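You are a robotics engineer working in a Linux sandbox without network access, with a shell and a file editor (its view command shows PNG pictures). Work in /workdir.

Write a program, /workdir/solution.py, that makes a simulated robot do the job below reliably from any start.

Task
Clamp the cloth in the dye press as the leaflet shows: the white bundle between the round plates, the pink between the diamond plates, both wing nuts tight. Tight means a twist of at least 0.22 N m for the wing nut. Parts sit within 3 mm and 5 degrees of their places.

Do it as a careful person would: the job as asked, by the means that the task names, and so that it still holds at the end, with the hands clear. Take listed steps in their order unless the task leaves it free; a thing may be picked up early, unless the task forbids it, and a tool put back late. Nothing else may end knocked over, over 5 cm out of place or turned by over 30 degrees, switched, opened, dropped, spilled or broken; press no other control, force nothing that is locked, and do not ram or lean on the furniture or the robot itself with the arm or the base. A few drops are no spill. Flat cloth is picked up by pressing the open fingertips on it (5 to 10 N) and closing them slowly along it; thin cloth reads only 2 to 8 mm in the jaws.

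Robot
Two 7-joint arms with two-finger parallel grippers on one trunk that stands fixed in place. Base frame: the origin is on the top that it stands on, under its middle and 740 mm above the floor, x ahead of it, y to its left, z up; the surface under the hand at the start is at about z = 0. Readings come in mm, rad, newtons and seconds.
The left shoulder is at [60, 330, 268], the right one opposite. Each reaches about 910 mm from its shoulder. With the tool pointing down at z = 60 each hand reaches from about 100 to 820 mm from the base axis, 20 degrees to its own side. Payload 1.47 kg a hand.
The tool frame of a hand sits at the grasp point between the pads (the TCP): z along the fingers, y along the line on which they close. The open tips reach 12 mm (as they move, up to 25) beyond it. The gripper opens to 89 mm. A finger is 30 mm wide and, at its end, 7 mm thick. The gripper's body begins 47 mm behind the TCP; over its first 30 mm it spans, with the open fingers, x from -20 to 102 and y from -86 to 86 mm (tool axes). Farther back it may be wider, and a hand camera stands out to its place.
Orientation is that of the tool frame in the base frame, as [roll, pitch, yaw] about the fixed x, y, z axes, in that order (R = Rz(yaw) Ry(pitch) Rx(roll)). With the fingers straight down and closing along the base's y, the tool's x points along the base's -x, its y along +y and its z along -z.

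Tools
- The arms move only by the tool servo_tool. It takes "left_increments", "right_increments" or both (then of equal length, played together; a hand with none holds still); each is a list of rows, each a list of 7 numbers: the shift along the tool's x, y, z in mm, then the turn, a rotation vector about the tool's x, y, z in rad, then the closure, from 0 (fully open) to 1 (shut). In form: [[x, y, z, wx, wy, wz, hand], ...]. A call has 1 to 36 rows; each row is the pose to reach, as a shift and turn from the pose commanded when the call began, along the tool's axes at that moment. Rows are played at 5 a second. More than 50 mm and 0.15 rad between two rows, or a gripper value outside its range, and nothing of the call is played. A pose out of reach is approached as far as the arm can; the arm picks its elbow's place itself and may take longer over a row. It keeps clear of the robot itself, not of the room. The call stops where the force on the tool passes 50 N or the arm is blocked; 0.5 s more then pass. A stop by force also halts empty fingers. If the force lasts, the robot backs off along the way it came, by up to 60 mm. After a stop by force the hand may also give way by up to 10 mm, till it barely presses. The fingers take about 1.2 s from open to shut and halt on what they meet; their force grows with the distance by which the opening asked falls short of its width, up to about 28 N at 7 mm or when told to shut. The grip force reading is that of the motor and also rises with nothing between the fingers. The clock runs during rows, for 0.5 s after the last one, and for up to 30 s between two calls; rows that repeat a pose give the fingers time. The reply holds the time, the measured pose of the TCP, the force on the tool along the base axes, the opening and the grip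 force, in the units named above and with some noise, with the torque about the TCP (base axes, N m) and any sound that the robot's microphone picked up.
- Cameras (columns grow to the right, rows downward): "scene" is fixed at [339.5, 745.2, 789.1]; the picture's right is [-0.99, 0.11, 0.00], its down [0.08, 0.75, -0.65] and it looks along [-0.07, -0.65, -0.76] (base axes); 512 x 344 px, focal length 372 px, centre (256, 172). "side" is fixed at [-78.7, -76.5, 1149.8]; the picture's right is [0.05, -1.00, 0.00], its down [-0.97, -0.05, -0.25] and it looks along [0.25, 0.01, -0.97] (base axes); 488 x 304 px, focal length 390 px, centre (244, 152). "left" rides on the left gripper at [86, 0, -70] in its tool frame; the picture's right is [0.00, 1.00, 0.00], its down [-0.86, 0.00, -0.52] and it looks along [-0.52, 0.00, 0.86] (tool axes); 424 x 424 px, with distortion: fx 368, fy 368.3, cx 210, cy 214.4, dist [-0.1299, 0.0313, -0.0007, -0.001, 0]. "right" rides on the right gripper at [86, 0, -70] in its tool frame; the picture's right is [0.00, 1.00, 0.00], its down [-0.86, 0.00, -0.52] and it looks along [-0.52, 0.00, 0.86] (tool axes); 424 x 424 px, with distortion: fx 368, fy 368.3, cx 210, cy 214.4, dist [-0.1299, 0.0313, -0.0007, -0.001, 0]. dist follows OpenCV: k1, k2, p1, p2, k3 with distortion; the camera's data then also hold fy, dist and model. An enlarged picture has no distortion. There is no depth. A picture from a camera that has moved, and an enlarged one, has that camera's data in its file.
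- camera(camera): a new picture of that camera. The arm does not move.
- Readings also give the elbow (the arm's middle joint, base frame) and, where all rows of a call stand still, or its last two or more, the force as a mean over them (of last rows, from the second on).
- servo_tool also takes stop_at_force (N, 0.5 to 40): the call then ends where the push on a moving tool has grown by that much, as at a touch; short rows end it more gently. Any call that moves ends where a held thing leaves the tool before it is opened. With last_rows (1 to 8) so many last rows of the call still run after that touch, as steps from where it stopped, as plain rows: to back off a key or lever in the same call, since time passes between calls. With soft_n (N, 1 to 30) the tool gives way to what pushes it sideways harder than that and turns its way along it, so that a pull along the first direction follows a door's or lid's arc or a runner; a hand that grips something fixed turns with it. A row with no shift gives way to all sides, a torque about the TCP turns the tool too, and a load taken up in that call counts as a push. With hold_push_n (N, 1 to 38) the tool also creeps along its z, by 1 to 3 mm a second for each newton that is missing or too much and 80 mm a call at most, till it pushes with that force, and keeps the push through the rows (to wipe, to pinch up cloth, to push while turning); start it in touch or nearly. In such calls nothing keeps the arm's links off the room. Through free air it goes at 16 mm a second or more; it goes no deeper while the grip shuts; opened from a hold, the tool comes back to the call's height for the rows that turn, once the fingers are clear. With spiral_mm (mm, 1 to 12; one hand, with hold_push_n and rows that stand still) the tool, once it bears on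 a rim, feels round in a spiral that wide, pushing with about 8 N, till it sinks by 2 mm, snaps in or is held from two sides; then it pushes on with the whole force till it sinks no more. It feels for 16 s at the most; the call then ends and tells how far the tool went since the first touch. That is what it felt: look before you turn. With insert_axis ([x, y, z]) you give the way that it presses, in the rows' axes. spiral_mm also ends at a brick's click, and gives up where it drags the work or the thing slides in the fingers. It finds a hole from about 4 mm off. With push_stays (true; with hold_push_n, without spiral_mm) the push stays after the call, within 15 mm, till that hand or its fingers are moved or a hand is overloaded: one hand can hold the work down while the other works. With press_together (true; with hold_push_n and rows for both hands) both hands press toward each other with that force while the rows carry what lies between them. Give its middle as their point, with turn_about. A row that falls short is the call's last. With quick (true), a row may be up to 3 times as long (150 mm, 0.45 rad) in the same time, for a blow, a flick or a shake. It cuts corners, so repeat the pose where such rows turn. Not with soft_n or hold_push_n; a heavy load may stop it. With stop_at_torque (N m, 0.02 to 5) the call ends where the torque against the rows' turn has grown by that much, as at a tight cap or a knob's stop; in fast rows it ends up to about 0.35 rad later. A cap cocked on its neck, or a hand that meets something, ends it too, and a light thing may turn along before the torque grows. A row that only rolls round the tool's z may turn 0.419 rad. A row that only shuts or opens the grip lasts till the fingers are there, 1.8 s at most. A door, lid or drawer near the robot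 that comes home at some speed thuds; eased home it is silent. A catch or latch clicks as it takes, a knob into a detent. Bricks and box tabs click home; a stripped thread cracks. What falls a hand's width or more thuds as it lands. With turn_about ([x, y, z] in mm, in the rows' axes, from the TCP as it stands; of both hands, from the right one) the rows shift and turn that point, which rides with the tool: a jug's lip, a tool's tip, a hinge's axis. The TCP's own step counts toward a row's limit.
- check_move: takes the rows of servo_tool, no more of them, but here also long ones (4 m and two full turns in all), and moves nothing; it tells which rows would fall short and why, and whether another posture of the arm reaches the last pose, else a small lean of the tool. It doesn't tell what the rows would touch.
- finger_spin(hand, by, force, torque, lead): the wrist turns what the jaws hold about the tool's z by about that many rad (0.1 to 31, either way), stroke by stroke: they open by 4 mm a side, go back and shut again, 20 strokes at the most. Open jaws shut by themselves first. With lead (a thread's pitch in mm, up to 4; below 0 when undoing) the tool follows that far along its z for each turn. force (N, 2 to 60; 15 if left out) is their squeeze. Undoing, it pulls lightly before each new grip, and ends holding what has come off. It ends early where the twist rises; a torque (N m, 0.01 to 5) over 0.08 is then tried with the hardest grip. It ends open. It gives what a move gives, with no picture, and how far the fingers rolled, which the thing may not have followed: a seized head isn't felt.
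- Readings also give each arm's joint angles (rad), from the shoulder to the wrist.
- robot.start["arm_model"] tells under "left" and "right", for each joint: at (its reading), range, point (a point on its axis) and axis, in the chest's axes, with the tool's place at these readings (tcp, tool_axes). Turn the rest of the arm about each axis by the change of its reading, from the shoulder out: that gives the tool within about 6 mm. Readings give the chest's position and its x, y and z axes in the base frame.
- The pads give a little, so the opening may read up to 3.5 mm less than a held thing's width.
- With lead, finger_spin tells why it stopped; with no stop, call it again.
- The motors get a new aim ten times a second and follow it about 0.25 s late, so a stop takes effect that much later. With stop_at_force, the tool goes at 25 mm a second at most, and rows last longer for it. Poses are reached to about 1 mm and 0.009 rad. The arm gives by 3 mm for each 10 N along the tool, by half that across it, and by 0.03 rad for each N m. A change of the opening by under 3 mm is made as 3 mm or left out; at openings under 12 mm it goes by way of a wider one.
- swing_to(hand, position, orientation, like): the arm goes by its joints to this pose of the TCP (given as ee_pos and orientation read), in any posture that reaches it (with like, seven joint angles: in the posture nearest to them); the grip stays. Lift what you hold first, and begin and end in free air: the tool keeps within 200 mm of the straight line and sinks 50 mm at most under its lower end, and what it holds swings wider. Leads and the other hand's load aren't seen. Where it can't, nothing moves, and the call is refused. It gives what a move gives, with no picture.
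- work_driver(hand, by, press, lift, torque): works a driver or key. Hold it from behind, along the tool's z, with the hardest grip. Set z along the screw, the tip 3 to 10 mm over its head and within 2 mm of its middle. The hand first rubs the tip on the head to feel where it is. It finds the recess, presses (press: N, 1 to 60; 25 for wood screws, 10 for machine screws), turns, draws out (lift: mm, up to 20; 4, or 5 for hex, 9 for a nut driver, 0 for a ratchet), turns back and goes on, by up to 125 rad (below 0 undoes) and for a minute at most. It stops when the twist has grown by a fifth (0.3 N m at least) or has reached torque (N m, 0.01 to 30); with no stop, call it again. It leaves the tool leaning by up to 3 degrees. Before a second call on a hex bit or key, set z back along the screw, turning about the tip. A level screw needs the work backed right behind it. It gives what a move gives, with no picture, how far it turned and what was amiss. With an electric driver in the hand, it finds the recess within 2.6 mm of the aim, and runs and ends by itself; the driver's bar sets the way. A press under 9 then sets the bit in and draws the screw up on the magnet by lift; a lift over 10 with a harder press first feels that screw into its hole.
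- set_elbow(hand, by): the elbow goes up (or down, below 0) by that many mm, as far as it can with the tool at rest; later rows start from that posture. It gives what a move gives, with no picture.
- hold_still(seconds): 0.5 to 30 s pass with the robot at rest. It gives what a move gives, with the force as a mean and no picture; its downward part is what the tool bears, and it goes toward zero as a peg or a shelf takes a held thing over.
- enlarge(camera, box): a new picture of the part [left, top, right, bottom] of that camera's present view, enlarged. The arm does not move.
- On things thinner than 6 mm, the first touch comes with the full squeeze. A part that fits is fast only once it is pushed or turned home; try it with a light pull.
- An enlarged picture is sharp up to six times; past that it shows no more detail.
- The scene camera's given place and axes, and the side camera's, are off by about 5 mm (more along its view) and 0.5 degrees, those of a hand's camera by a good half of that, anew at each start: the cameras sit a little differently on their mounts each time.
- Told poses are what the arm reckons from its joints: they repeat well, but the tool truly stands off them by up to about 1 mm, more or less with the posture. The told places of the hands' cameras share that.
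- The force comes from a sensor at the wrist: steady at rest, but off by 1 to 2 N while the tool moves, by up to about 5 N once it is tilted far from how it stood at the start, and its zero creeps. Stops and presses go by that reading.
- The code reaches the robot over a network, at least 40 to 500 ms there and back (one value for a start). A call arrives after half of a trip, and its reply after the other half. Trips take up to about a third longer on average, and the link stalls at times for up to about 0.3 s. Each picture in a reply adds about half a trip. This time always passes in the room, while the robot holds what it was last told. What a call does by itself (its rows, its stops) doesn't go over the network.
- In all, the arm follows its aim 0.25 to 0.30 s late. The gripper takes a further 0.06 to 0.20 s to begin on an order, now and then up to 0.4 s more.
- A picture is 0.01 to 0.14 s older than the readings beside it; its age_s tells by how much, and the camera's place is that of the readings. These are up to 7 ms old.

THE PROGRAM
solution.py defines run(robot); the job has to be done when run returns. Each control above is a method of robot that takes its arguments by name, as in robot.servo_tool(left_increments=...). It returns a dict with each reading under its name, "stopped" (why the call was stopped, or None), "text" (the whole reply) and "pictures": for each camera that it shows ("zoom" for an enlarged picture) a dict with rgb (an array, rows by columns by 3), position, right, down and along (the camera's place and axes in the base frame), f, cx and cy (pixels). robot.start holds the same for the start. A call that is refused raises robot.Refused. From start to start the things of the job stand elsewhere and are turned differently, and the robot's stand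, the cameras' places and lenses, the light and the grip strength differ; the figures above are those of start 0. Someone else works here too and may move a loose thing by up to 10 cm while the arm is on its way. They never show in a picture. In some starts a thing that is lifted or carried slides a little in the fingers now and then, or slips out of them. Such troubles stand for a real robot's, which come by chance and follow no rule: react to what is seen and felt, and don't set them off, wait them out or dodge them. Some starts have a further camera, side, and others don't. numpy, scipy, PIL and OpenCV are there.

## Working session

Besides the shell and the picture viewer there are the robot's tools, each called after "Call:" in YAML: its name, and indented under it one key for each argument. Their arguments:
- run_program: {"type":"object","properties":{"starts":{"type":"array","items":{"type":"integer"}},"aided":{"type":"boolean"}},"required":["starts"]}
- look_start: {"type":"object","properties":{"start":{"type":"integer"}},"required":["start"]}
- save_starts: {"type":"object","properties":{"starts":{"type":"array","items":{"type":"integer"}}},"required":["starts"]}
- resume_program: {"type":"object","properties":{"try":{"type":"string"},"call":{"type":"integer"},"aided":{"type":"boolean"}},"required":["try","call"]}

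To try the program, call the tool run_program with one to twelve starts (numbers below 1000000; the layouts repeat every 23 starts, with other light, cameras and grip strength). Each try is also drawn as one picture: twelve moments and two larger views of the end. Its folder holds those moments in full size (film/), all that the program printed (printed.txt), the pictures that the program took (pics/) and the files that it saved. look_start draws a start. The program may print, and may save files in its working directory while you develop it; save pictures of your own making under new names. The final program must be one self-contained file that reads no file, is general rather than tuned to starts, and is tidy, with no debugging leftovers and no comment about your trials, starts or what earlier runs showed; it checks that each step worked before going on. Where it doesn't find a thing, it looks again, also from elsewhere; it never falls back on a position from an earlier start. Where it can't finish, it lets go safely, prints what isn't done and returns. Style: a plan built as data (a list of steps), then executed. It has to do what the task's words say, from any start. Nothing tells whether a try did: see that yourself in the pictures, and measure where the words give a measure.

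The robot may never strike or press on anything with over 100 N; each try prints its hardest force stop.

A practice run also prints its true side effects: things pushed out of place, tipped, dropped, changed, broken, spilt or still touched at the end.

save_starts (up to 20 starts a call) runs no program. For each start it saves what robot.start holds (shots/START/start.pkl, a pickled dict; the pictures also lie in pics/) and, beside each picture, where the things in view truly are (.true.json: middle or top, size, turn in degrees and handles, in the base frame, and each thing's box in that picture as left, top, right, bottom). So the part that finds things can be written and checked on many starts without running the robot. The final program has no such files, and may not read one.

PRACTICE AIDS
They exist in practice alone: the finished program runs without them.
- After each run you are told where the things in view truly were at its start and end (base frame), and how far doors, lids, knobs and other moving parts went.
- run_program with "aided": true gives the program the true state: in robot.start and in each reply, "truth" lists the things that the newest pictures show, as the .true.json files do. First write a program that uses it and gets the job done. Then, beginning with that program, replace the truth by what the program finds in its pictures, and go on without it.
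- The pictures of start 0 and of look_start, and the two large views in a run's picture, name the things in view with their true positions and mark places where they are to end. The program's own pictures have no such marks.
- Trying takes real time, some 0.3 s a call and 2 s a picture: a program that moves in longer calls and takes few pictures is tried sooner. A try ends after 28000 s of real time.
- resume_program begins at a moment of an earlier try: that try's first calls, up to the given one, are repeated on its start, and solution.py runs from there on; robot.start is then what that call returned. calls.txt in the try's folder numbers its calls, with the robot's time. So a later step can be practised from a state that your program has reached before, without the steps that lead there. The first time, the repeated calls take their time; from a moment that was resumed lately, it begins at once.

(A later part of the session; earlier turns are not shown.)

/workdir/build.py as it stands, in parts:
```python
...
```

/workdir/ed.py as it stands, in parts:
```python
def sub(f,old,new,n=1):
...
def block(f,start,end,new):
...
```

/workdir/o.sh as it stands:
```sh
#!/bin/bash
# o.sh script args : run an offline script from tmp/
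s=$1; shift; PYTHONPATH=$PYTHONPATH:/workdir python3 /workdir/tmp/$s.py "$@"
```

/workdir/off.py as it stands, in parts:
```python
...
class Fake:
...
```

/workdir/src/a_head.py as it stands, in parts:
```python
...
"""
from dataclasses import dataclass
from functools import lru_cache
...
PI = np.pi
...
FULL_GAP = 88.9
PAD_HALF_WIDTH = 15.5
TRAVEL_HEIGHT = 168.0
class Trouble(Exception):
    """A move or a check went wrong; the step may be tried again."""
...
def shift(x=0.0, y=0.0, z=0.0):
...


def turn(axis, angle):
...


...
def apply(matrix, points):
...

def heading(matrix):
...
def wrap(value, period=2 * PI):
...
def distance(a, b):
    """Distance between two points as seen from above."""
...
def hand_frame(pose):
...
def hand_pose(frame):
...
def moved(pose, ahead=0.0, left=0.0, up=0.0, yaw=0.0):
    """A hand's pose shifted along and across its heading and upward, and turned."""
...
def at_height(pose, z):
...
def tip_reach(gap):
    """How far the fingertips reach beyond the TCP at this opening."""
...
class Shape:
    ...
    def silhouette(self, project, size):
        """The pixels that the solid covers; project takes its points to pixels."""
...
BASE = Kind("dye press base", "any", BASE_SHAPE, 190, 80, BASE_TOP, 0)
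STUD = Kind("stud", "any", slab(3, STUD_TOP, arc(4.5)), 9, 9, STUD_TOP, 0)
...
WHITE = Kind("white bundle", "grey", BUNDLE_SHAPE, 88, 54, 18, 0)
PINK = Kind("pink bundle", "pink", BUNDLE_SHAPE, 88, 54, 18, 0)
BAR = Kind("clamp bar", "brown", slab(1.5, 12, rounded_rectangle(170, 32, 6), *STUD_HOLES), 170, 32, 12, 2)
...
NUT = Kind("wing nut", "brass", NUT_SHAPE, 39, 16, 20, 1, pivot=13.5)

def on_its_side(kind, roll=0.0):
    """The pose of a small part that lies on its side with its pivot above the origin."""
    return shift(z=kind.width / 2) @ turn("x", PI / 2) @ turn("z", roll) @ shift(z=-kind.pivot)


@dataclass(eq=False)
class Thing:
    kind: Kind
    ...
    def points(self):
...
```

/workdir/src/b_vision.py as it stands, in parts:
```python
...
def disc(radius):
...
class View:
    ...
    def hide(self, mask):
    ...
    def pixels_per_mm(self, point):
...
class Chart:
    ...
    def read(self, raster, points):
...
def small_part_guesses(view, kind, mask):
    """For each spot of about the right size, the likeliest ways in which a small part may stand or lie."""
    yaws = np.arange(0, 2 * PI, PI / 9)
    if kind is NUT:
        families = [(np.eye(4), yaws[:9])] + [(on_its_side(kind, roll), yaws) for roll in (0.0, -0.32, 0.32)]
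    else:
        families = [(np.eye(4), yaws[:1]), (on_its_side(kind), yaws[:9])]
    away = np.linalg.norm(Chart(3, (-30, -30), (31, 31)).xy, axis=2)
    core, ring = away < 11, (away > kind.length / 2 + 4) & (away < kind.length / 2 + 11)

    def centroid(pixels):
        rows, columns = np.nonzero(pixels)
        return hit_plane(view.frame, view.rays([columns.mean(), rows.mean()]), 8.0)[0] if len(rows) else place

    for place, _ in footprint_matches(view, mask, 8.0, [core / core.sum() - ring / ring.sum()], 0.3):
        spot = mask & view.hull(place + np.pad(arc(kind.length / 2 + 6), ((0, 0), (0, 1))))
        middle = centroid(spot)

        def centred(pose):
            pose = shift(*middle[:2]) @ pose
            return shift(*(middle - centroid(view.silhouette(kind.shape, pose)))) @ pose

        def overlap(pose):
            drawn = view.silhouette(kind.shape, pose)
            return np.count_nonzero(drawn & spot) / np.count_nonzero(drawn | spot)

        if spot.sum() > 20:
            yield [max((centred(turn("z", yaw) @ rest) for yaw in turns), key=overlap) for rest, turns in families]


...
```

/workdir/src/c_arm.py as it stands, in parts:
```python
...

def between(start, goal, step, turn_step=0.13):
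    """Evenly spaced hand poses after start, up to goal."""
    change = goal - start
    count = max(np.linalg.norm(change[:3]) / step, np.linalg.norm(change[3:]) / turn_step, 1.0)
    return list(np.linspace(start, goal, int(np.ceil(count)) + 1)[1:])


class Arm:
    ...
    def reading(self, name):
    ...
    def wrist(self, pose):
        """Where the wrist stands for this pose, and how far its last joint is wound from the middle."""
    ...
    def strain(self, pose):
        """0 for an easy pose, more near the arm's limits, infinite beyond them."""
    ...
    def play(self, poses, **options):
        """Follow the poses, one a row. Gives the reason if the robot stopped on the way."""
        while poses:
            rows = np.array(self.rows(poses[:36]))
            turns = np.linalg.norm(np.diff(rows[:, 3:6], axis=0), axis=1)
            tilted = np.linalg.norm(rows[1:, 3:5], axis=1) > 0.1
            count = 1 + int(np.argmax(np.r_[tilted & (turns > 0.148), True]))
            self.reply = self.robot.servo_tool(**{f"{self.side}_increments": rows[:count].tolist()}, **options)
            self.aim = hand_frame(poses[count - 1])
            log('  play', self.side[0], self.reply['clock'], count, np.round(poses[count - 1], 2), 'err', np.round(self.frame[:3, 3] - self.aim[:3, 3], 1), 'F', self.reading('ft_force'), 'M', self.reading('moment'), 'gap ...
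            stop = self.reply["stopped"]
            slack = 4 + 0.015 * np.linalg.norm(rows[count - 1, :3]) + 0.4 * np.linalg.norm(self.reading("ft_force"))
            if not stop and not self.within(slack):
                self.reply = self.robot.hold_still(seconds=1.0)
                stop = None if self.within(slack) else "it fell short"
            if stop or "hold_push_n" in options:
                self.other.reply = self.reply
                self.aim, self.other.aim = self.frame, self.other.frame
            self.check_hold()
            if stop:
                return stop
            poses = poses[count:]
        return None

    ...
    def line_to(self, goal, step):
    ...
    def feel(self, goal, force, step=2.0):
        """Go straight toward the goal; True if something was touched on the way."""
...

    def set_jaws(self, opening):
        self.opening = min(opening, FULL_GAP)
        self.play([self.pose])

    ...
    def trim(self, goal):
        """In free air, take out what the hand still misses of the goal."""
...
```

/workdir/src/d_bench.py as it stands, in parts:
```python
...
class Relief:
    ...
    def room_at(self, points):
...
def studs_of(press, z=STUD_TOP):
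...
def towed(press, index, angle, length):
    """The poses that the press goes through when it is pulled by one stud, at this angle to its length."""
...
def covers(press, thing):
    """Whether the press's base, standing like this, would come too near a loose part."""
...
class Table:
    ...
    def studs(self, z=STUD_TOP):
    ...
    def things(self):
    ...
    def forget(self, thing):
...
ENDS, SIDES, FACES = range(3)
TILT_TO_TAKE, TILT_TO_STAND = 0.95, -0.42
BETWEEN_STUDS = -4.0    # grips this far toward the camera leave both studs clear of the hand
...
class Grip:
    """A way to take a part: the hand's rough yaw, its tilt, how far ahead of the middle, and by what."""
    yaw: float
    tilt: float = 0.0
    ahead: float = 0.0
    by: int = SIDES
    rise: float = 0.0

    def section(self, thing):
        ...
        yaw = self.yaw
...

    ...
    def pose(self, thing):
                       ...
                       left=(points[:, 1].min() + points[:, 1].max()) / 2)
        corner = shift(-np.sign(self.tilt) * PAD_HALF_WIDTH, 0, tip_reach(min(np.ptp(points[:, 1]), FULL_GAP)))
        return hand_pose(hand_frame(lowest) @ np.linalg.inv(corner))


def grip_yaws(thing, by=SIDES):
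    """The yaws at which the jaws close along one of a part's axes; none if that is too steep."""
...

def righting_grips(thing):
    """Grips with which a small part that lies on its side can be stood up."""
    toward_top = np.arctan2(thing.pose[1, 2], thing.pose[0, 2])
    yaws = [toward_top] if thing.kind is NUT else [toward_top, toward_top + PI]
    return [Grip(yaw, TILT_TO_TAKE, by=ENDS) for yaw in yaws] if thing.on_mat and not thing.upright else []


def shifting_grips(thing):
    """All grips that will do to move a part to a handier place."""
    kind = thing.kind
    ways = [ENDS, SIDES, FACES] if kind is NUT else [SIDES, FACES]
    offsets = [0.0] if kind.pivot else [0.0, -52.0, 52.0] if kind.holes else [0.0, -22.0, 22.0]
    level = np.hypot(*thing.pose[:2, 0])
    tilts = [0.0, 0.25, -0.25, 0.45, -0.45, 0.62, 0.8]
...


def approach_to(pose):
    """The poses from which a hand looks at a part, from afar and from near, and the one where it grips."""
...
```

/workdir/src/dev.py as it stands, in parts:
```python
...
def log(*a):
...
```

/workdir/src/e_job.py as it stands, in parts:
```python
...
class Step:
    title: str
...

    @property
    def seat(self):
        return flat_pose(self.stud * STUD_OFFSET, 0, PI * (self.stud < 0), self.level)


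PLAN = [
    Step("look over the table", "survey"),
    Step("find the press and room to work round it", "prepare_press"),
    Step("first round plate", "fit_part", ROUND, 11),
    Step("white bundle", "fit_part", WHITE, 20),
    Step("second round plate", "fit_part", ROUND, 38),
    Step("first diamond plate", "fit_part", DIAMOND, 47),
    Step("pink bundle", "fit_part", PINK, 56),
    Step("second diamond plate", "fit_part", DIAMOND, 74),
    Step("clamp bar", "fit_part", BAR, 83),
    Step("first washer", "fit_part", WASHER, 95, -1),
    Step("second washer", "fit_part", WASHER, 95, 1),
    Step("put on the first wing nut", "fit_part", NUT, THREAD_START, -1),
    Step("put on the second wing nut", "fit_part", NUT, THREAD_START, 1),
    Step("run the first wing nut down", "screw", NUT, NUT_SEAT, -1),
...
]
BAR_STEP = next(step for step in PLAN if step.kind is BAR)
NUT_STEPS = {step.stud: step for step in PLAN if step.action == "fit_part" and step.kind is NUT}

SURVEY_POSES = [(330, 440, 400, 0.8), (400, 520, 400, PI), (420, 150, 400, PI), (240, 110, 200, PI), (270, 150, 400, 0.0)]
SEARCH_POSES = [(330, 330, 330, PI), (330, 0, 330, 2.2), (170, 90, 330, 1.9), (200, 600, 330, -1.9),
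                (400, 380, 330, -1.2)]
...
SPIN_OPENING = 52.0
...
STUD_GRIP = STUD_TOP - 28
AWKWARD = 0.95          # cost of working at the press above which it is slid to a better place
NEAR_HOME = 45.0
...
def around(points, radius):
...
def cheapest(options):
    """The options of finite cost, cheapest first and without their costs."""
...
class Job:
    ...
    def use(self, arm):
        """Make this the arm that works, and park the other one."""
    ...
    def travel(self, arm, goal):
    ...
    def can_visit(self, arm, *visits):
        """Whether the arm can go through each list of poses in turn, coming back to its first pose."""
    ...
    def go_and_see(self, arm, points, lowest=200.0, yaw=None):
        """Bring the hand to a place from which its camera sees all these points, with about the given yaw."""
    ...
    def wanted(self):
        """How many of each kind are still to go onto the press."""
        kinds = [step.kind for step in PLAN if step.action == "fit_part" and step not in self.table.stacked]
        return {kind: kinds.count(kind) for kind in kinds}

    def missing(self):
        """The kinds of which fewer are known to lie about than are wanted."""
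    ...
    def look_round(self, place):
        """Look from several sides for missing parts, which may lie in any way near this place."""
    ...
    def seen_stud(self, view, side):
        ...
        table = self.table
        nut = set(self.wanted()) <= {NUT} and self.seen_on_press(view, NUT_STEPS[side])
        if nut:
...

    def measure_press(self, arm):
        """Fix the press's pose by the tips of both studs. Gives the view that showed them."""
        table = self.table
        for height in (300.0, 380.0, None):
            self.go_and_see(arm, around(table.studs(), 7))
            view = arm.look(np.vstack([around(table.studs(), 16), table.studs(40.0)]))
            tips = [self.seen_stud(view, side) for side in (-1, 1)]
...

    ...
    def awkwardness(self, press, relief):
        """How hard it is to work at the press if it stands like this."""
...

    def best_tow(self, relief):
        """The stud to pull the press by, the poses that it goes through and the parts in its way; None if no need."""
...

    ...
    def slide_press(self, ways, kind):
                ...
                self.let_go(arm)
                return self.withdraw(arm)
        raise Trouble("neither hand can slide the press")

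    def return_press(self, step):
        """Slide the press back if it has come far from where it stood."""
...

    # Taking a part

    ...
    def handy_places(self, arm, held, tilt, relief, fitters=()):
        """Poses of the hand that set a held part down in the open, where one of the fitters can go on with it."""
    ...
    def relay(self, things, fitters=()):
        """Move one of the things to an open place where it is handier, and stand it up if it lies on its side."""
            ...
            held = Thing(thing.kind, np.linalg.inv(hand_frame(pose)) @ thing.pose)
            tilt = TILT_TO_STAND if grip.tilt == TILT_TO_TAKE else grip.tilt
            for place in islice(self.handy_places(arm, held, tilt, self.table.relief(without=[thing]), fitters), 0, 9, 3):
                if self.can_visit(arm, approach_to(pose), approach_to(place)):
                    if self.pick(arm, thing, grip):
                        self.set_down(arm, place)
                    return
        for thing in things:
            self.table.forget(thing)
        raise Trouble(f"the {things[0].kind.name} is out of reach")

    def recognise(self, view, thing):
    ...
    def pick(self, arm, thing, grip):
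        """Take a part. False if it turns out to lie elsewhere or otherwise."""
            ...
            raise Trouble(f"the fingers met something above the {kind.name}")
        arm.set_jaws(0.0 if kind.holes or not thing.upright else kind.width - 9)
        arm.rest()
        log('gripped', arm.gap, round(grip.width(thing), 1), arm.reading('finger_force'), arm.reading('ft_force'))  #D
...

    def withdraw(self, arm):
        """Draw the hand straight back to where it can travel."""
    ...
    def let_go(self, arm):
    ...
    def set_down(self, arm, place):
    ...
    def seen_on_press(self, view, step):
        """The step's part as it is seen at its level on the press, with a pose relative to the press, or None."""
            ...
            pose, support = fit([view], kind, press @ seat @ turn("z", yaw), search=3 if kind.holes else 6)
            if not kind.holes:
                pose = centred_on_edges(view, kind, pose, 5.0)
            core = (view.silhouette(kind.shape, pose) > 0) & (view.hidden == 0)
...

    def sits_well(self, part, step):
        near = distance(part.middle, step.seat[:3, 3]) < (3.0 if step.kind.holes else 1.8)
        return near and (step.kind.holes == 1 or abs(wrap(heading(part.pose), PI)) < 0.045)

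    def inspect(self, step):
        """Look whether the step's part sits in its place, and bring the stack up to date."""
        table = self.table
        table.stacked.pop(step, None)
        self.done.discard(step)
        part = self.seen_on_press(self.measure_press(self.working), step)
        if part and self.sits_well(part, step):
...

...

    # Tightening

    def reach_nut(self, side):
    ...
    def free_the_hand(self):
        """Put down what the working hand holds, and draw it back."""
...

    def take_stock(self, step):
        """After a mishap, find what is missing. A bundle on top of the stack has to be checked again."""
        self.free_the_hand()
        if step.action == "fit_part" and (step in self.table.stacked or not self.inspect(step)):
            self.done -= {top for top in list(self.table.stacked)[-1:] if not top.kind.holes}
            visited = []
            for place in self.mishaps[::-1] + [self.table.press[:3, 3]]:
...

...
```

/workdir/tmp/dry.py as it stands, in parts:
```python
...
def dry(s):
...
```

```bash
cd /workdir; cp -r src src_v2; grep -n "on_its_side\|TILT_TO" src/*.py tmp/dry.py | cut -c1-90; cat > tmp/e1.py <<'E'
from ed import *
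block('a_head.py','def on_its_side(','@dataclass(eq=False)\nclass Thing','''ON_ITS_SIDE, ON_ITS_WINGS = PI / 2, 2.215      # how far a small part's axis is from upright when it has toppled


def toppled(kind, pitch=ON_ITS_SIDE, roll=0.0):
    """The pose of a small part that lies on the mat with its pivot above the origin."""
    pose = turn("x", pitch) @ turn("z", roll) @ shift(z=-kind.pivot)
    return shift(z=-apply(pose, kind.shape.points)[:, 2].min()) @ pose


''')
block('a_head.py','''    @property
    def on_mat(self):''',None,'''    @property
    def pitch(self):
        return float(np.arccos(np.clip(self.pose[2, 2], -1, 1)))

    @property
    def on_mat(self):
        """Whether it lies on the mat in one of the usual ways."""
        return self.points[:, 2].min() < 2 and (self.upright or self.kind.pivot > 0 and self.pitch > ON_ITS_SIDE - 0.01)

    def settled(self):
        """How it is likely to lie once it is let go on the mat."""
        pose = turn("z", heading(self.pose))
        if self.kind.pivot and self.pitch > 1.3:
            pitch = ON_ITS_WINGS if self.kind is NUT and self.pitch > 2 else ON_ITS_SIDE
            pose = turn("z", np.arctan2(self.pose[0, 2], -self.pose[1, 2])) @ toppled(self.kind, pitch)
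        return Thing(self.kind, shift(*(self.middle - Thing(self.kind, pose).middle)[:2]) @ pose)


''')
sub('b_vision.py','''        families = [(np.eye(4), yaws[:9])] + [(on_its_side(kind, roll), yaws) for roll in (0.0, -0.32, 0.32)]
''','''        families = [(np.eye(4), yaws[:9]), (toppled(kind, ON_ITS_WINGS), yaws)]
        families += [(toppled(kind, roll=roll), yaws) for roll in (0.0, -0.32, 0.32)]
''')
sub('b_vision.py','on_its_side(kind)','toppled(kind)')

sub('d_bench.py','''    """A way to take a part: the hand's rough yaw, its tilt, how far ahead of the middle, and by what."""
    yaw: float
    tilt: float = 0.0
    ahead: float = 0.0
    by: int = SIDES
    rise: float = 0.0
''','''    """A way to take a part."""
    yaw: float              # roughly: it follows the part's own heading
    tilt: float = 0.0
    ahead: float = 0.0      # of the part's middle
    by: int = SIDES
    rise: float = 0.0       # over the usual height
    tip_back: float = 0.0   # by how much the tilt lessens before the part is put down
''')
sub('d_bench.py','''        corner = shift(-np.sign(self.tilt) * PAD_HALF_WIDTH, 0, tip_reach(min(np.ptp(points[:, 1]), FULL_GAP)))
        return hand_pose(hand_frame(lowest) @ np.linalg.inv(corner))
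''','''        return with_tips_at(lowest, min(np.ptp(points[:, 1]), FULL_GAP))


def with_tips_at(pose, gap):
    """The pose of the hand that brings the lowest edge of its fingertips to the place of this pose."""
    edge = shift(-np.sign(pose[4]) * PAD_HALF_WIDTH, 0, tip_reach(gap))
    return hand_pose(hand_frame(pose) @ np.linalg.inv(edge))
''')
block('d_bench.py','def righting_grips(thing):','def shifting_grips','''def righting_grips(thing):
    """Grips with which a small part on its side is stood up, or a nut on its wings is laid on its side."""
    toward_top = np.arctan2(thing.pose[1, 2], thing.pose[0, 2])
    excess = min(thing.pitch - ON_ITS_SIDE, RIGHTING_TURN)
    if thing.upright or not thing.on_mat:
        return []
    if excess > 0.2:
        return [Grip(toward_top, min(excess - lean, RIGHTING_TILT), by=ENDS, tip_back=excess) for lean in (0.0, 0.3)]
    yaws = [toward_top] if thing.kind is NUT else [toward_top, toward_top + PI]
    return [Grip(yaw, RIGHTING_TILT, by=ENDS, tip_back=RIGHTING_TURN) for yaw in yaws]


''')
sub('d_bench.py','TILT_TO_TAKE, TILT_TO_STAND = 0.95, -0.42','RIGHTING_TILT, RIGHTING_TURN = 0.95, 1.37')

sub('c_arm.py','''    def set_jaws(self, opening):''','''    def untwist(self):
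        """If the wrist has flipped or the elbow has drifted, go up and swing back to the plain posture."""
        joints = self.reading("joint angles")
        if abs(joints[2]) > 1.5 or abs(joints[4]) > 1.8:
            log('UNTWIST', self.side, joints)  #D
            self.play(self.line_to(np.r_[self.pose[:2], 330.0, self.pose[3], 0.0], 20.0))
            self.reply = self.other.reply = self.robot.swing_to(
                hand=self.side, position=[330.0, float(self.shoulder[1]), 380.0], orientation=[PI, 0.0, 0.0],
                like=PLAIN_POSTURE)
            self.aim, self.other.aim = self.frame, self.other.frame
            log('UNTWISTED', self.reading("joint angles"), self.reply['stopped'])  #D

    def set_jaws(self, opening):''')
sub('c_arm.py','''def between(start, goal, step''','''PLAIN_POSTURE = [0.0, -0.6, 0.0, 2.2, 0.0, 1.5, 0.0]


def between(start, goal, step''')
sub('c_arm.py',"""'q7', self.reading('joint angles')[6],""","""'q', np.round(self.reading('joint angles')[[2, 4, 5, 6]], 1),""")

J='e_job.py'
sub(J,'''    Step("white bundle", "fit_part", WHITE, 20),
''','''    Step("white bundle", "fit_part", WHITE, 20),
    Step("centre the white bundle", "straighten", WHITE, 20),
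''')
sub(J,'''    Step("pink bundle", "fit_part", PINK, 56),
''','''    Step("see that the white bundle has stayed", "straighten", WHITE, 20),
    Step("pink bundle", "fit_part", PINK, 56),
    Step("centre the pink bundle", "straighten", PINK, 56),
''')
sub(J,'''    Step("first washer",''','''    Step("see that the pink bundle has stayed", "straighten", PINK, 56),
    Step("first washer",''')
block(J,'BAR_STEP = ','\nSURVEY_POSES','''FITTING = {(step.kind, step.stud): step for step in PLAN if step.action == "fit_part"}
''')
sub(J,'NUT_STEPS[side]','FITTING[NUT, side]',2)
sub(J,'''        kinds = [step.kind for step in PLAN if step.action == "fit_part" and step not in self.table.stacked]''','''        kinds = [step.kind for step in FITTING.values() if step not in self.table.stacked]''')
sub(J,'''        for height in (300.0, 380.0, None):
            self.go_and_see(arm, around(table.studs(), 7))
''','''        for turned, height in ((0.0, 300.0), (0.6, 380.0), (-1.2, None)):
            self.go_and_see(arm, around(table.studs(), 7), yaw=arm.pose[3] + turned if turned else None)
''')
block(J,'    def best_tow(self, relief):','    # Taking a part','''    def tows(self, relief, present):
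        """Ways to pull the press to a better place: the stud to take, the poses on the way and the parts in it."""
        table, options = self.table, []
        for index, angle, length in product((0, 1), np.radians(np.arange(-45, 46, 15)), (25, 40, 60, 80, 100, 120)):
            path = towed(table.press, index, angle, length)
            if min(relief.room_at(Thing(BASE, pose).points).min() for pose in path[4:]) < 4:
                continue
            cost = max(self.awkwardness(pose, relief) for pose in path[-2:])
            if cost < min(present, 9) - 0.25:
                ends = [studs_of(pose, STUD_GRIP)[index] for pose in (path[0], path[-1])]
                ways = [[np.r_[end, yaw, 0.0] for end in ends] for yaw in np.arange(0, 2 * PI, PI / 6)]
                in_way = [thing for thing in table.loose if any(covers(pose, thing) for pose in path[1:])]
                effort = length / 100 + 0.6 * (length > NEAR_HOME) + abs(angle) / 2 + 0.4 * len(in_way)
                effort += min(max(map(arm.strain, way)) for arm, way in product(self.arms, ways))
                options.append((cost + 2 * (cost > AWKWARD) + effort, ways, path, in_way))
        return cheapest(options)

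    def prepare_press(self, step):
        """Measure the press, and slide it if it stands too near something to work there."""
        table = self.table
        for _ in range(8):
            self.use(min(self.arms, key=lambda arm: abs(distance(arm.shoulder, table.press[:3, 3]) - 420)
                         + 100 * (arm is not self.working)))
            self.measure_press(self.working)
            table.kept_free = []
            relief = table.relief(without=table.loose, press=False)
            present = self.awkwardness(table.press, relief)
            log('AWKWARD', round(present, 2))  #D
            for ways, path, in_way in self.tows(relief, present)[:12:2] if present > AWKWARD else ():
                if hold := self.sliding_hold(ways, STUD):
                    break
            else:
                return
            log('TOW', np.round(studs_of(path[-1])).tolist(), [t.kind.name for t in in_way])  #D
            if in_way:
                table.kept_free = path
                self.relay(in_way[:1])
            else:
                self.slide(hold, STUD)
        raise Trouble("there is no room to work round the press")

    def sliding_hold(self, ways, kind):
        """An arm, and the poses of one of the ways, by which it can take a part of this kind and slide it; or None."""
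        relief = self.table.relief(press=False)
        options = [(self.cost(arm, [start, end, at_height(start, TRAVEL_HEIGHT)], kind.width + 20, relief)
                    + abs(arm.wrist(start)[1]) / 10 + 0.3 * (arm is not self.working), arm, start, end)
                   for arm, (start, end) in product(self.arms, ways)]
        for arm, start, end in cheapest(options):
            self.use(arm)
            if self.can_visit(arm, [at_height(start, TRAVEL_HEIGHT), start, end]):
                return arm, start, end
        return None

    def slide(self, hold, kind):
        if hold is None:
            raise Trouble(f"neither hand gets at the {kind.name}")
        arm, start, end = hold
        arm.opening = kind.width + 20
        self.travel(arm, at_height(start, TRAVEL_HEIGHT))
        if arm.feel(start, 4.0, 5.0):
            raise Trouble(f"the fingers met something above the {kind.name}")
        if not kind.holes:
            arm.trim(start)
        arm.set_jaws(kind.width - 9)
        if abs(arm.gap - kind.width) > 5:
            raise Trouble(f"the fingers missed the {kind.name}")
        arm.feel(arm.pose + end - start, 25.0, 4.0)
        self.let_go(arm)
        self.withdraw(arm)

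    def return_press(self, step):
        """Slide the press back if it has come far from where it stood."""
        table = self.table
        for _ in range(3):
            back = np.r_[table.home[:3, 3] - table.press[:3, 3], wrap(heading(table.home) - heading(table.press)), 0.0]
            excess = max(np.hypot(*back[:2]) / NEAR_HOME, abs(back[3]) / 0.45)
            if excess < 1:
                return
            bar = Thing(BAR, table.press @ FITTING[BAR, 0].seat)
            starts = [Grip(yaw, rise=1.5).pose(bar) for yaw in grip_yaws(bar)]
            self.slide(self.sliding_hold([(start, start + back * (1 - 0.85 / excess)) for start in starts], BAR), BAR)
            self.measure_press(self.working)
        raise Trouble("the press does not slide back")

''')
sub(J,'''            tilt = TILT_TO_STAND if grip.tilt == TILT_TO_TAKE else grip.tilt
            for place in islice(self.handy_places(arm, held, tilt, self.table.relief(without=[thing]), fitters), 0, 9, 3):
                if self.can_visit(arm, approach_to(pose), approach_to(place)):
                    if self.pick(arm, thing, grip):
                        self.set_down(arm, place)
                    return
        for thing in things:
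            self.table.forget(thing)
        raise Trouble(f"the {things[0].kind.name} is out of reach")
''','''            places = self.handy_places(arm, held, grip.tilt - grip.tip_back, self.table.relief(without=[thing]), fitters)
            for place in islice(places, 0, 9, 3):
                if self.can_visit(arm, approach_to(pose), approach_to(place)):
                    if self.pick(arm, thing, grip):
                        self.set_down(arm, place)
                    return arm.untwist()
        if not any(map(self.drag, things)):
            for thing in things:
                self.table.forget(thing)
            raise Trouble(f"the {things[0].kind.name} is out of reach")

    def drag(self, thing):
        """Press the shut fingertips on a part that no grip gets at, and draw it out. False if no hand can."""
        kind, relief, options = thing.kind, self.table.relief(without=[thing]), []

        def openness(pull):
            rooms = [relief.room_at(thing.points + share * pull[:3]) for share in (0.3, 0.6, 1.0)]
            return np.mean([room.min() + room.mean() for room in rooms]) - distance(thing.middle + pull[:3], (330, 0)) / 3

        pull = max((moved(np.array([0, 0, 0, angle, 0]), ahead=70) * [1, 1, 0, 0, 0]
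                    for angle in np.arange(0, 2 * PI, PI / 8)), key=openness)
        for arm, along, yaw, tilt in product(self.arms, (-0.3, 0, 0.3), np.arange(0, 2 * PI, PI / 6), (0, 0.45, 0.8)):
            spot = apply(thing.pose, [along * kind.length, 0, kind.height / 2])
            top = thing.points[np.linalg.norm(thing.points[:, :2] - spot[:2], axis=1) < kind.width * 0.6, 2].max()
            start = with_tips_at(np.array([*spot[:2], top + 4, yaw, tilt]), 0.0)
            cost = self.cost(arm, approach_to(start) + approach_to(start + pull), 0.0, relief)
            options.append((cost + abs(along) + tilt + max(170 - distance(start, arm.shoulder), 0) / 30, arm, start))
        for arm, start in cheapest(options)[:20]:
            self.use(arm)
            if self.can_visit(arm, approach_to(start) + [start + pull]):
                log('DRAG', arm.side, kind.name, np.round(start, 2), np.round(pull))  #D
                far, near, _ = approach_to(start)
                arm.opening = 0.0
                self.travel(arm, far)
                self.table.forget(thing)
                if not (arm.feel(near, 4.0, 5.0) or arm.feel(start, 4.0, 5.0)) and arm.feel(moved(start, up=-8), 3.0, 1.2):
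                    arm.feel(moved(arm.pose, up=-1.2) + pull, 20.0, 4.0)
                self.withdraw(arm)
                arm.opening = SPIN_OPENING
                self.look_round(thing.middle + pull[:3])
                return True
        return False
''')
sub(J,'''        arm.set_jaws(0.0 if kind.holes or not thing.upright else kind.width - 9)
''','''        if kind is NUT and grip.tip_back:
            arm.feel(moved(arm.pose, up=-4), 1.5, 0.5)      # a wing tip may lie right on the mat
        arm.set_jaws(0.0 if kind.holes or not thing.upright else kind.width - 9)
''')
sub(J,'''            if not kind.holes:
                pose = centred_on_edges''','''            if kind is WHITE:
                pose = centred_on_edges''')
block(J,'    def sits_well(self, part, step):','    def inspect(','''    def sits_well(self, part, step):
        """Whether a part is in its place; a bundle only has to be near enough to be straightened there."""
        near = distance(part.middle, step.seat[:3, 3]) < (3.0 if step.kind.holes else 6.0)
        return near and (step.kind.holes == 1 or abs(wrap(heading(part.pose), PI)) < (0.045 if step.kind.holes else 0.15))

''')
sub(J,'''    # Tightening
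''','''    def straighten(self, step):
        """Look whether a bundle lies squarely in its place, and set it right between the fingers if it doesn't."""
        table, fitted = self.table, FITTING[step.kind, 0]
        cover = [part for other, part in table.stacked.items() if other.level > step.level]
        for allowed in (1.4, 1.6, 1.9, 2.4):
            if cover:
                view = self.measure_press(self.working)
                margin = disc(2 * view.pixels_per_mm(table.press[:3, 3]))
                for part in cover:
                    view.hide(cv2.dilate(view.silhouette(part.kind.shape, table.press @ part.pose), margin))
                table.stacked[fitted] = self.seen_on_press(view, fitted) or table.stacked[fitted]
            elif not self.inspect(fitted):
                raise Trouble(f"the {step.kind.name} does not sit in its place")
            pose = table.stacked[fitted].pose
            lengthwise = 0.0 if cover else pose[0, 3]
            if max(np.hypot(lengthwise, pose[1, 3]), 40 * abs(wrap(heading(pose), PI))) < allowed + 0.3 * bool(cover):
                return
            bundle = Thing(step.kind, table.press @ fitted.seat)
            error = np.r_[lengthwise * table.press[:3, 0], 0, 0]
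            ends = [Grip(yaw, ahead=BETWEEN_STUDS).pose(bundle) - error / 2 for yaw in grip_yaws(bundle)]
            log('STRAIGHTEN', np.round(pose[:2, 3], 2))  #D
            self.slide(self.sliding_hold([(end + error, end) for end in ends], step.kind), step.kind)
            table.stacked[fitted].pose = shift(pose[0, 3] - lengthwise) @ fitted.seat
        raise Trouble(f"the {step.kind.name} does not lie squarely")

    # Tightening
''')
sub(J,'''        self.withdraw(arm)
        if arm.held:
            for place''','''        self.withdraw(arm)
        arm.untwist()
        if arm.held:
            for place''')
block(J,'    def take_stock(self, step):','            visited = []','''    def take_stock(self, step):
        """After a mishap, find what is missing. A bundle on top of the stack has to be checked again."""
        self.free_the_hand()
        if step.action == "fit_part" and (step in self.table.stacked or not self.inspect(step)):
            self.done -= {PLAN[PLAN.index(top) + 1] for top in list(self.table.stacked)[-1:] if not top.kind.holes}
''')
sub(J,'''        table.stacked.pop(step, None)
        self.done.discard(step)
''','''        table.stacked.pop(step, None)
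        self.done -= set(PLAN[PLAN.index(step):]) - set(table.stacked)
''')
E
PYTHONPATH=. python3 tmp/e1.py && python3 build.py dev; cat tmp/dry.py; grep -n "^STUD = " src/a_head.py; grep -n "^def moved" -A8 src/a_head.py; grep -n "^def distance" -A4 src/a_head.py
```

```text
src/a_head.py:210:def on_its_side(kind, roll=0.0):
src/a_head.py:242:            pose = turn("z", np.arctan2(self.pose[0, 2], -self.pose[1, 2
src/b_vision.py:305:        families = [(np.eye(4), yaws[:9])] + [(on_its_side(kind, roll)
src/b_vision.py:307:        families = [(np.eye(4), yaws[:1]), (on_its_side(kind), yaws[:9
src/d_bench.py:152:TILT_TO_TAKE, TILT_TO_STAND = 0.95, -0.42
src/d_bench.py:212:    return [Grip(yaw, TILT_TO_TAKE, by=ENDS) for yaw in yaws] if thing.
src/e_job.py:438:            tilt = TILT_TO_STAND if grip.tilt == TILT_TO_TAKE else grip.t
tmp/dry.py:34:            k=K[x['name']]; p=turn('z',yaw)@(on_its_side(k) if x['tilt']>45 
2147 lines 108866 bytes
from off import *
import json,sys,time
from multiprocessing import Pool
K={'round plate':ROUND,'diamond plate':DIAMOND,'white cloth bundle':WHITE,'pink cloth bundle':PINK,'clamp bar':BAR,'thick washer':WASHER,'wing nut':NUT}
def dry(s):
    out=[]
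    S.log=lambda *a: out.append(' '.join(str(x) for x in a).replace('\n','')) if a[0] in('AWKWARD','TOW') else None
    T={}
    for k in (s,s+23):
        for f in glob.glob('/workdir/shots/%d/pics/*.true.json'%k):
            for t in json.load(open(f))['things']: T[t['name']+str(np.round(np.array(t['centre'])/8))]=t
    class J(Job):
        def measure_press(j,arm): j.go_and_see(arm,around(j.table.studs(),7))
        def park(j,step=None): pass
        def travel(j,arm,goal): j.goal=goal
        def can_visit(j,a,*v): return all(min(distance(p,a.other.shoulder),distance(moved(p,ahead=-86),a.other.shoulder)+35,distance(a.wrist(p)[0],a.other.shoulder))>205 for l in v for p in l)
        def let_go(j,a): pass
        def withdraw(j,a): pass
        def pick(j,arm,thing,grip):
            p=grip.pose(thing); j.table.forget(thing); arm.held=Thing(thing.kind,np.linalg.inv(hand_frame(p))@thing.pose)
            out.append('%s:%s%s(%.1f)'%(arm.side[0],thing.kind.name[:5],'/%.2f'%grip.tilt if grip.tilt else '',max(arm.strain(q) for q in approach_to(p)))); return True
        def set_down(j,arm,place):
            j.table.loose.append(Thing(arm.held.kind,hand_frame(place)@arm.held.pose).settled()); arm.held=None; out.append('>mat')
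        def slide_press(j,ways,kind):
            relief=j.table.relief(press=False)
            o=min(((j.cost(a,[p,q,at_height(p,168)],kind.width+20,relief),a.side,p,q) for a in j.arms for p,q in ways),key=lambda o:o[0])
            out.append('SLIDE %s %s %.1f by %s'%(kind.name,o[1],o[0],np.round(o[3]-o[2],2)[[0,1,3]]))
            j.table.press=j.table.kept_free[-1] if kind is STUD else hand_frame(o[3])@np.linalg.inv(hand_frame(o[2]))@j.table.press
    j=J(Fake(s)); t=j.table; t.bare[:]=1
    for a in j.arms: a.follow=lambda p:None
    for x in T.values():
        c=x['centre']; yaw=np.radians(x['yaw'])
        if x['name'] in K:
            k=K[x['name']]; p=turn('z',yaw)@(on_its_side(k) if x['tilt']>45 else np.eye(4))
            th=Thing(k,shift(*(c-Thing(k,p).middle)[:2])@p)
            if all(distance(o.middle,th.middle)>10 for o in t.loose): t.loose.append(th)
        elif 'base' in x['name']: t.press=t.home=flat_pose(*c[:2],yaw)
        elif 'leaflet' in x['name']: t.leaflet=flat_pose(*c[:2],yaw+PI/2)@shift(-95)
        else: t.bare[np.linalg.norm(t.chart.xy-c[:2],axis=2)<42]=0
    t0=time.process_time(); n=len(t.loose)
    try:
        j.prepare_press(None); out.append('%.0fs'%(time.process_time()-t0))
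        for step in PLAN:
            if step.action=='fit_part':
                arm=j.fetch(step); se=j.seatings(arm,step,arm.held.pose,t.relief(press=False)); out.append('>%.1f'%se[0][0] if se else '>NOSEAT')
                t.stacked[step]=Thing(step.kind,step.seat); arm.held=None
        j.return_press(None)
    except Exception as e: out.append('FAIL %r'%e); out.append(str([(x['name'],x['centre'],x['yaw']) for x in T.values() if x['name'][:4] in ('leaf',step.kind.name[:4])])); show(t.relief(),box=(-100,640,-600,600),name='r%d.png'%s,k=3)
    return '%d [%d] '%(s,n)+' '.join(out).replace('(0.0)','').replace(' >','>')
with Pool(2) as p:
    for r in p.imap(dry,[int(a) for a in sys.argv[1:]] or range(23)): print(r)
200:STUD = Kind("stud", "any", slab(3, STUD_TOP, arc(4.5)), 9, 9, STUD_TOP, 0)
90:def moved(pose, ahead=0.0, left=0.0, up=0.0, yaw=0.0):
91-    """A hand's pose shifted along and across its heading and upward, and turned."""
92-    c, s = np.cos(pose[3]), np.sin(pose[3])
93-    return pose + np.array([ahead * c - left * s, ahead * s + left * c, up, yaw, 0.0])
94-
95-
96-def at_height(pose, z):
97-    return moved(pose, up=z - pose[2])
98-
77:def distance(a, b):
78-    """Distance between two points as seen from above."""
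79-    return float(np.hypot(a[0] - b[0], a[1] - b[1]))
80-
81-
```

```bash
cd /workdir; cat > tmp/e1.py <<'E'
from ed import *
J='e_job.py'
sub(J,'''        kinds = [step.kind for step in FITTING.values() if step not in self.table.stacked]''','''        kinds = [step.kind for step in PLAN if step.action == "fit_part" and step not in self.table.stacked]''')
sub('c_arm.py','''            self.reply = self.other.reply = self.robot.swing_to(
                hand=self.side, position=[330.0, float(self.shoulder[1]), 380.0], orientation=[PI, 0.0, 0.0],
                like=PLAIN_POSTURE)
            self.aim, self.other.aim = self.frame, self.other.frame
''','''            with suppress(self.robot.Refused):
                self.reply = self.other.reply = self.robot.swing_to(
                    hand=self.side, position=[330.0, float(self.shoulder[1]), 380.0], orientation=[PI, 0.0, 0.0],
                    like=PLAIN_POSTURE)
                self.aim, self.other.aim = self.frame, self.other.frame
''')
sub('a_head.py','from dataclasses import','from contextlib import suppress\nfrom dataclasses import')
s=open('/workdir/tmp/dry.py').read()
i=s.index("        def slide_press"); k=s.index("    j=J(Fake(s))")
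s=s[:i]+'''        def sliding_hold(j,ways,kind):
            j.path=getattr(j,'paths',{}).get(id(ways)); return Job.sliding_hold(j,ways,kind)
        def tows(j,r,p):
            j.T=Job.tows(j,r,p); j.paths={id(w):p for w,p,_ in j.T}; return j.T
        def slide(j,hold,kind):
            a,p,q=hold
            out.append('SLIDE %s %s %.1f by %s'%(kind.name,a.side,max(a.strain(p),a.strain(q)),np.round(q-p,2)[[0,1,3]]))
            j.table.press=j.path[-1] if kind is STUD else hand_frame(q)@np.linalg.inv(hand_frame(p))@j.table.press
'''+s[k:]
s=s.replace('on_its_side(k)','toppled(k)').replace("a.follow=lambda p:None","a.follow=lambda p:None; a.untwist=lambda:None")
open('/workdir/tmp/dry.py','w').write(s)
E
PYTHONPATH=. python3 tmp/e1.py && python3 build.py dev; time OMP_NUM_THREADS=1 ./o.sh dry 2>&1 | sed 's/ [lr]:[a-z ]*>0\.[0-9]//g' | cut -c1-420
```

```text
2149 lines 108979 bytes
0 [11] AWKWARD inf TOW [[115.0, -33.0, 118.0], [251.0, -36.0, 118.0]] [] SLIDE stud left 0.0 by [25.   -0.44  0.  ] AWKWARD 0.18 4s l:round/-0.45(0.8)>mat r:pink (0.6)>0.1 r:diamo/-0.45(0.1)>mat r:wing >mat r:wing /0.95>mat
1 [11] AWKWARD 0.1 0s l:round/-0.25>mat l:round/0.45(0.6)>mat r:pink /0.80(0.8)>mat r:diamo/0.80(0.5)>mat r:washe/0.25>mat r:wing /0.95>mat
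2 [11] AWKWARD 0.3 0s l:round/0.80(1.3)>mat l:diamo/-0.25>mat r:wing /0.95>mat r:wing >mat r:wing /0.95>mat
3 [11] AWKWARD 0.1 0s r:round>mat r:diamo/0.45(1.5)>mat r:clamp(0.3)>0.0 l:washe/0.80(1.4)>mat l:wing >mat r:wing /0.95>mat
4 [11] AWKWARD 0.13 0s l:white(0.8)>0.1 l:round/-0.45>mat r:pink /-0.25>mat r:diamo/-0.45>mat l:washe/-0.25(0.1)>mat l:wing /0.95>mat
5 [11] AWKWARD 0.11 0s l:white(1.0)>0.0 r:round>mat l:diamo(1.3)>0.0 l:clamp(1.1)>0.0 l:wing >mat l:wing /0.95>mat
6 [11] AWKWARD 0.2 0s r:round(2.1)>0.0 r:pink /-0.45(0.8)>mat r:diamo/0.80(1.3)>mat l:clamp>mat r:wing >mat l:wing /0.95>mat
7 [11] AWKWARD 5.02 TOW [[234.0, 39.0, 118.0], [224.0, 175.0, 118.0]] ['diamond plate'] r:diamo>mat AWKWARD 5.02 TOW [[234.0, 39.0, 118.0], [224.0, 175.0, 118.0]] [] SLIDE stud right 0.0 by [  6.98 -99.76   0.  ] AWKWARD 0.21 13s l:round/-0.45(0.3)>mat r:pink /-0.45>mat r:diamo>mat r:washe(0.1)>0.0 l:wing /0.95(1.8)>mat SLIDE clamp bar left 0.2 by [-4.31 61.6   0.  ]
8 [11] AWKWARD 0.57 0s r:round(0.2)>0.1 l:white/0.80(0.5)>mat l:round/0.80(1.5)>mat l:diamo(0.9)>0.0 r:pink (0.6)>0.1 r:diamo/-0.25(0.8)>mat
9 [11] AWKWARD inf TOW [[183.0, -75.0, 118.0], [128.0, 49.0, 118.0]] [] SLIDE stud right 0.0 by [ 10.17 -22.84   0.  ] AWKWARD 0.08 7s l:round/-0.45(1.0)>mat l:diamo>mat r:pink (0.8)>0.1 r:diamo/0.45(2.1)>mat r:wing >mat l:wing /0.95(0.1)>mat
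10 [11] AWKWARD 1.19 TOW [[286.0, -139.0, 118.0], [150.0, -149.0, 118.0]] ['washer', 'wing nut'] l:washe>mat AWKWARD 1.19 TOW [[286.0, -139.0, 118.0], [150.0, -149.0, 118.0]] ['wing nut'] l:wing /0.95>mat AWKWARD 1.19 TOW [[286.0, -139.0, 118.0], [150.0, -149.0, 118.0]] [] SLIDE stud left 0.0 by [39.9   2.79  0.  ] AWKWARD 0.79 21s r:white>mat r:round>mat r:diamo(0.8)>0.3 r:pink /-0.25>mat r:diamo/-0.45(0.7)>mat FAIL
11 [11] AWKWARD 0.19 0s r:round(1.0)>0.1 l:white(1.0)>0.1 l:round/-0.45(0.9)>mat r:pink /-0.25>mat
12 [11] AWKWARD 0.08 0s r:round(1.7)>0.1 r:diamo/-0.45>mat l:washe/-0.45>mat l:washe/0.45(0.2)>mat
13 [11] AWKWARD 0.22 0s l:white/-0.25(0.1)>mat l:round/0.62(1.6)>mat r:pink /0.62(0.7)>mat r:diamo/-0.45>mat r:washe/0.62(0.4)>mat l:washe/0.62(0.1)>mat
14 [11] AWKWARD 0.11 0s l:white(0.6)>0.0 l:round/-0.45>mat r:pink /-0.45>mat r:diamo/0.25(1.3)>mat r:washe/0.25>mat
15 [11] AWKWARD 0.22 0s l:round(0.1)>0.1 l:white/-0.25>mat l:round/0.80(0.9)>mat r:pink /-0.45(1.0)>mat l:diamo(0.5)>0.1 r:wing /0.95>mat
16 [11] AWKWARD 0.09 0s l:white/-0.25>mat r:round>mat r:pink /0.62(0.1)>mat r:diamo/-0.45(0.5)>mat l:washe/-0.45(0.8)>mat l:wing >mat l:wing /0.95>mat
17 [11] AWKWARD 0.1 0s l:white(0.9)>0.0 r:round(1.7)>0.0 r:pink (1.1)>0.0 r:diamo/-0.45>mat l:washe/-0.45(1.2)>mat l:wing >mat r:wing /0.95>mat
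18 [11] AWKWARD inf TOW [[103.0, -132.0, 118.0], [140.0, -2.0, 118.0]] ['round plate'] l:round>mat AWKWARD inf TOW [[103.0, -132.0, 118.0], [140.0, -2.0, 118.0]] [] SLIDE stud left 0.0 by [27.56 96.13  0.  ] AWKWARD 0.78 5s l:white/-0.25(0.3)>mat r:diamo(0.3)>0.0 r:diamo/0.80(0.5)>mat l:wing >mat l:wing /0.95>mat SLIDE clamp bar right 0.8 by [-17.02 -59.36   0.  ]
19 [11] AWKWARD 1.1 TOW [[259.0, -95.0, 118.0], [239.0, -229.0, 118.0]] [] SLIDE stud left 0.0 by [27.28 29.25  0.  ] AWKWARD 0.7 7s r:diamo(0.5)>0.1 r:diamo/-0.45>mat r:clamp/0.25(1.7)>mat
20 [11] AWKWARD 0.22 0s l:round/0.62(1.0)>mat l:diamo(1.9)>0.1
21 [11] AWKWARD 0.39 0s l:white/-0.45>mat l:round(1.1)>0.0 r:diamo(0.7)>0.0 r:pink /-0.25>mat r:diamo/0.80(1.3)>mat r:clamp/-0.25>mat r:wing /0.95>mat
22 [11] AWKWARD 0.14 0s r:white(0.9)>0.1 r:round(0.4)>0.1 r:diamo(0.6)>0.1 r:diamo/0.80(0.7)>mat r:wing /0.95(0.4)>mat r:wing >mat l:wing /0.95>mat
real	1m4.430s
user	2m5.221s
sys	0m0.452s
```

```bash
cd /workdir; OMP_NUM_THREADS=1 ./o.sh dry 10 2>&1 | sed 's/.*SLIDE//' | cut -c1-900
```

```text
 stud left 0.0 by [39.9   2.79  0.  ] AWKWARD 0.79 21s l:round>0.1 r:white>mat r:white>0.5 r:round>mat r:round>0.4 r:diamo(0.8)>0.3 r:pink /-0.25>mat r:pink >0.2 r:diamo/-0.45(0.7)>mat r:diamo>0.1 r:clamp>0.1 r:washe>0.0 r:washe>0.8 r:wing >0.0 FAIL AttributeError("'Fake' object has no attribute 'servo_tool'") [('wing nut', [397.0, -203.0, 10.0], 16.0), ('wing nut', [315.0, -183.0, 8.0], 144.0), ('leaflet', [589.0, -173.0, 133.0], -87.0)]
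```

View /workdir/my/r10.png

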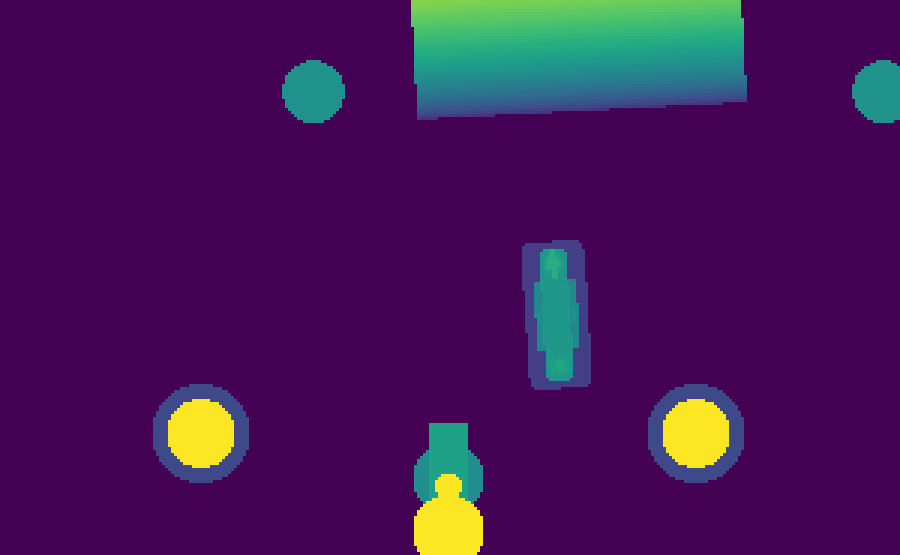

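```bash
cd /workdir; sed -e 's/^        def let_go(j,a): pass/        def let_go(j,a): pass\n        def drag(j,th): out.append("DRAG %s"%np.round(th.middle)); return False\n        def handy_places(j,*a):\n            for p in Job.handy_places(j,*a): out.append("{%s %s}"%(a[0].side[0],np.round(p[[0,1,3]],1))); yield p/' -i tmp/dry.py;  OMP_NUM_THREADS=1 ./o.sh dry 10 2>&1 | tr -s ' '| cut -c1-1800
```

```text
10 [11] AWKWARD 1.19 TOW [[286.0, -139.0, 118.0], [150.0, -149.0, 118.0]] ['washer', 'wing nut'] {l [340. 140. 2.6]} l:washe>mat AWKWARD 1.19 TOW [[286.0, -139.0, 118.0], [150.0, -149.0, 118.0]] ['wing nut'] {l [137.3 -60. 3.1]} l:wing /0.95>mat AWKWARD 1.19 TOW [[286.0, -139.0, 118.0], [150.0, -149.0, 118.0]] [] SLIDE stud left 0.0 by [39.9 2.79 0. ] AWKWARD 0.79 21s l:round>0.1 {r [271. -0.9 4.2]} r:white>mat r:white>0.5 {r [194. -65. 4.2]} r:round>mat r:round>0.4 r:diamo(0.8)>0.3 {r [217.1 -25.1 4.2]} r:pink /-0.25>mat r:pink >0.2 {r [245.3 23.8 4.2]} r:diamo/-0.45(0.7)>mat r:diamo>0.1 r:clamp>0.1 r:washe>0.0 r:washe>0.8 r:wing >0.0 DRAG [120. -60. 10.] FAIL Trouble('the wing nut is out of reach') [('wing nut', [397.0, -203.0, 10.0], 16.0), ('wing nut', [315.0, -183.0, 8.0], 144.0), ('leaflet', [589.0, -173.0, 133.0], -87.0)]
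```

```bash
cd /workdir; sed -e 's/out.append("DRAG %s"%np.round(th.middle))/out.append("DRAG %s"%np.round(th.middle)+str((th.upright,th.on_mat,len(j.ranked_grips([th],shifting_grips,dict.fromkeys(j.arms,0))),np.round(grip_yaws(th),2))))/' -i tmp/dry.py;  OMP_NUM_THREADS=1 ./o.sh dry 10 2>&1 | tr -s ' '| sed 's/.*DRAG//' | cut -c1-200; grep -n "POST_TOP" src/a_head.py
```

```text
 [120. -60. 10.](np.True_, np.True_, 0, array([ 1.57, -1.57])) FAIL Trouble('the wing nut is out of reach') [('wing nut', [397.0, -203.0, 10.0], 16.0), ('wing nut', [315.0, -183.0, 8.0], 144.0), ('lea
35:POST_TOP = 108.0
```

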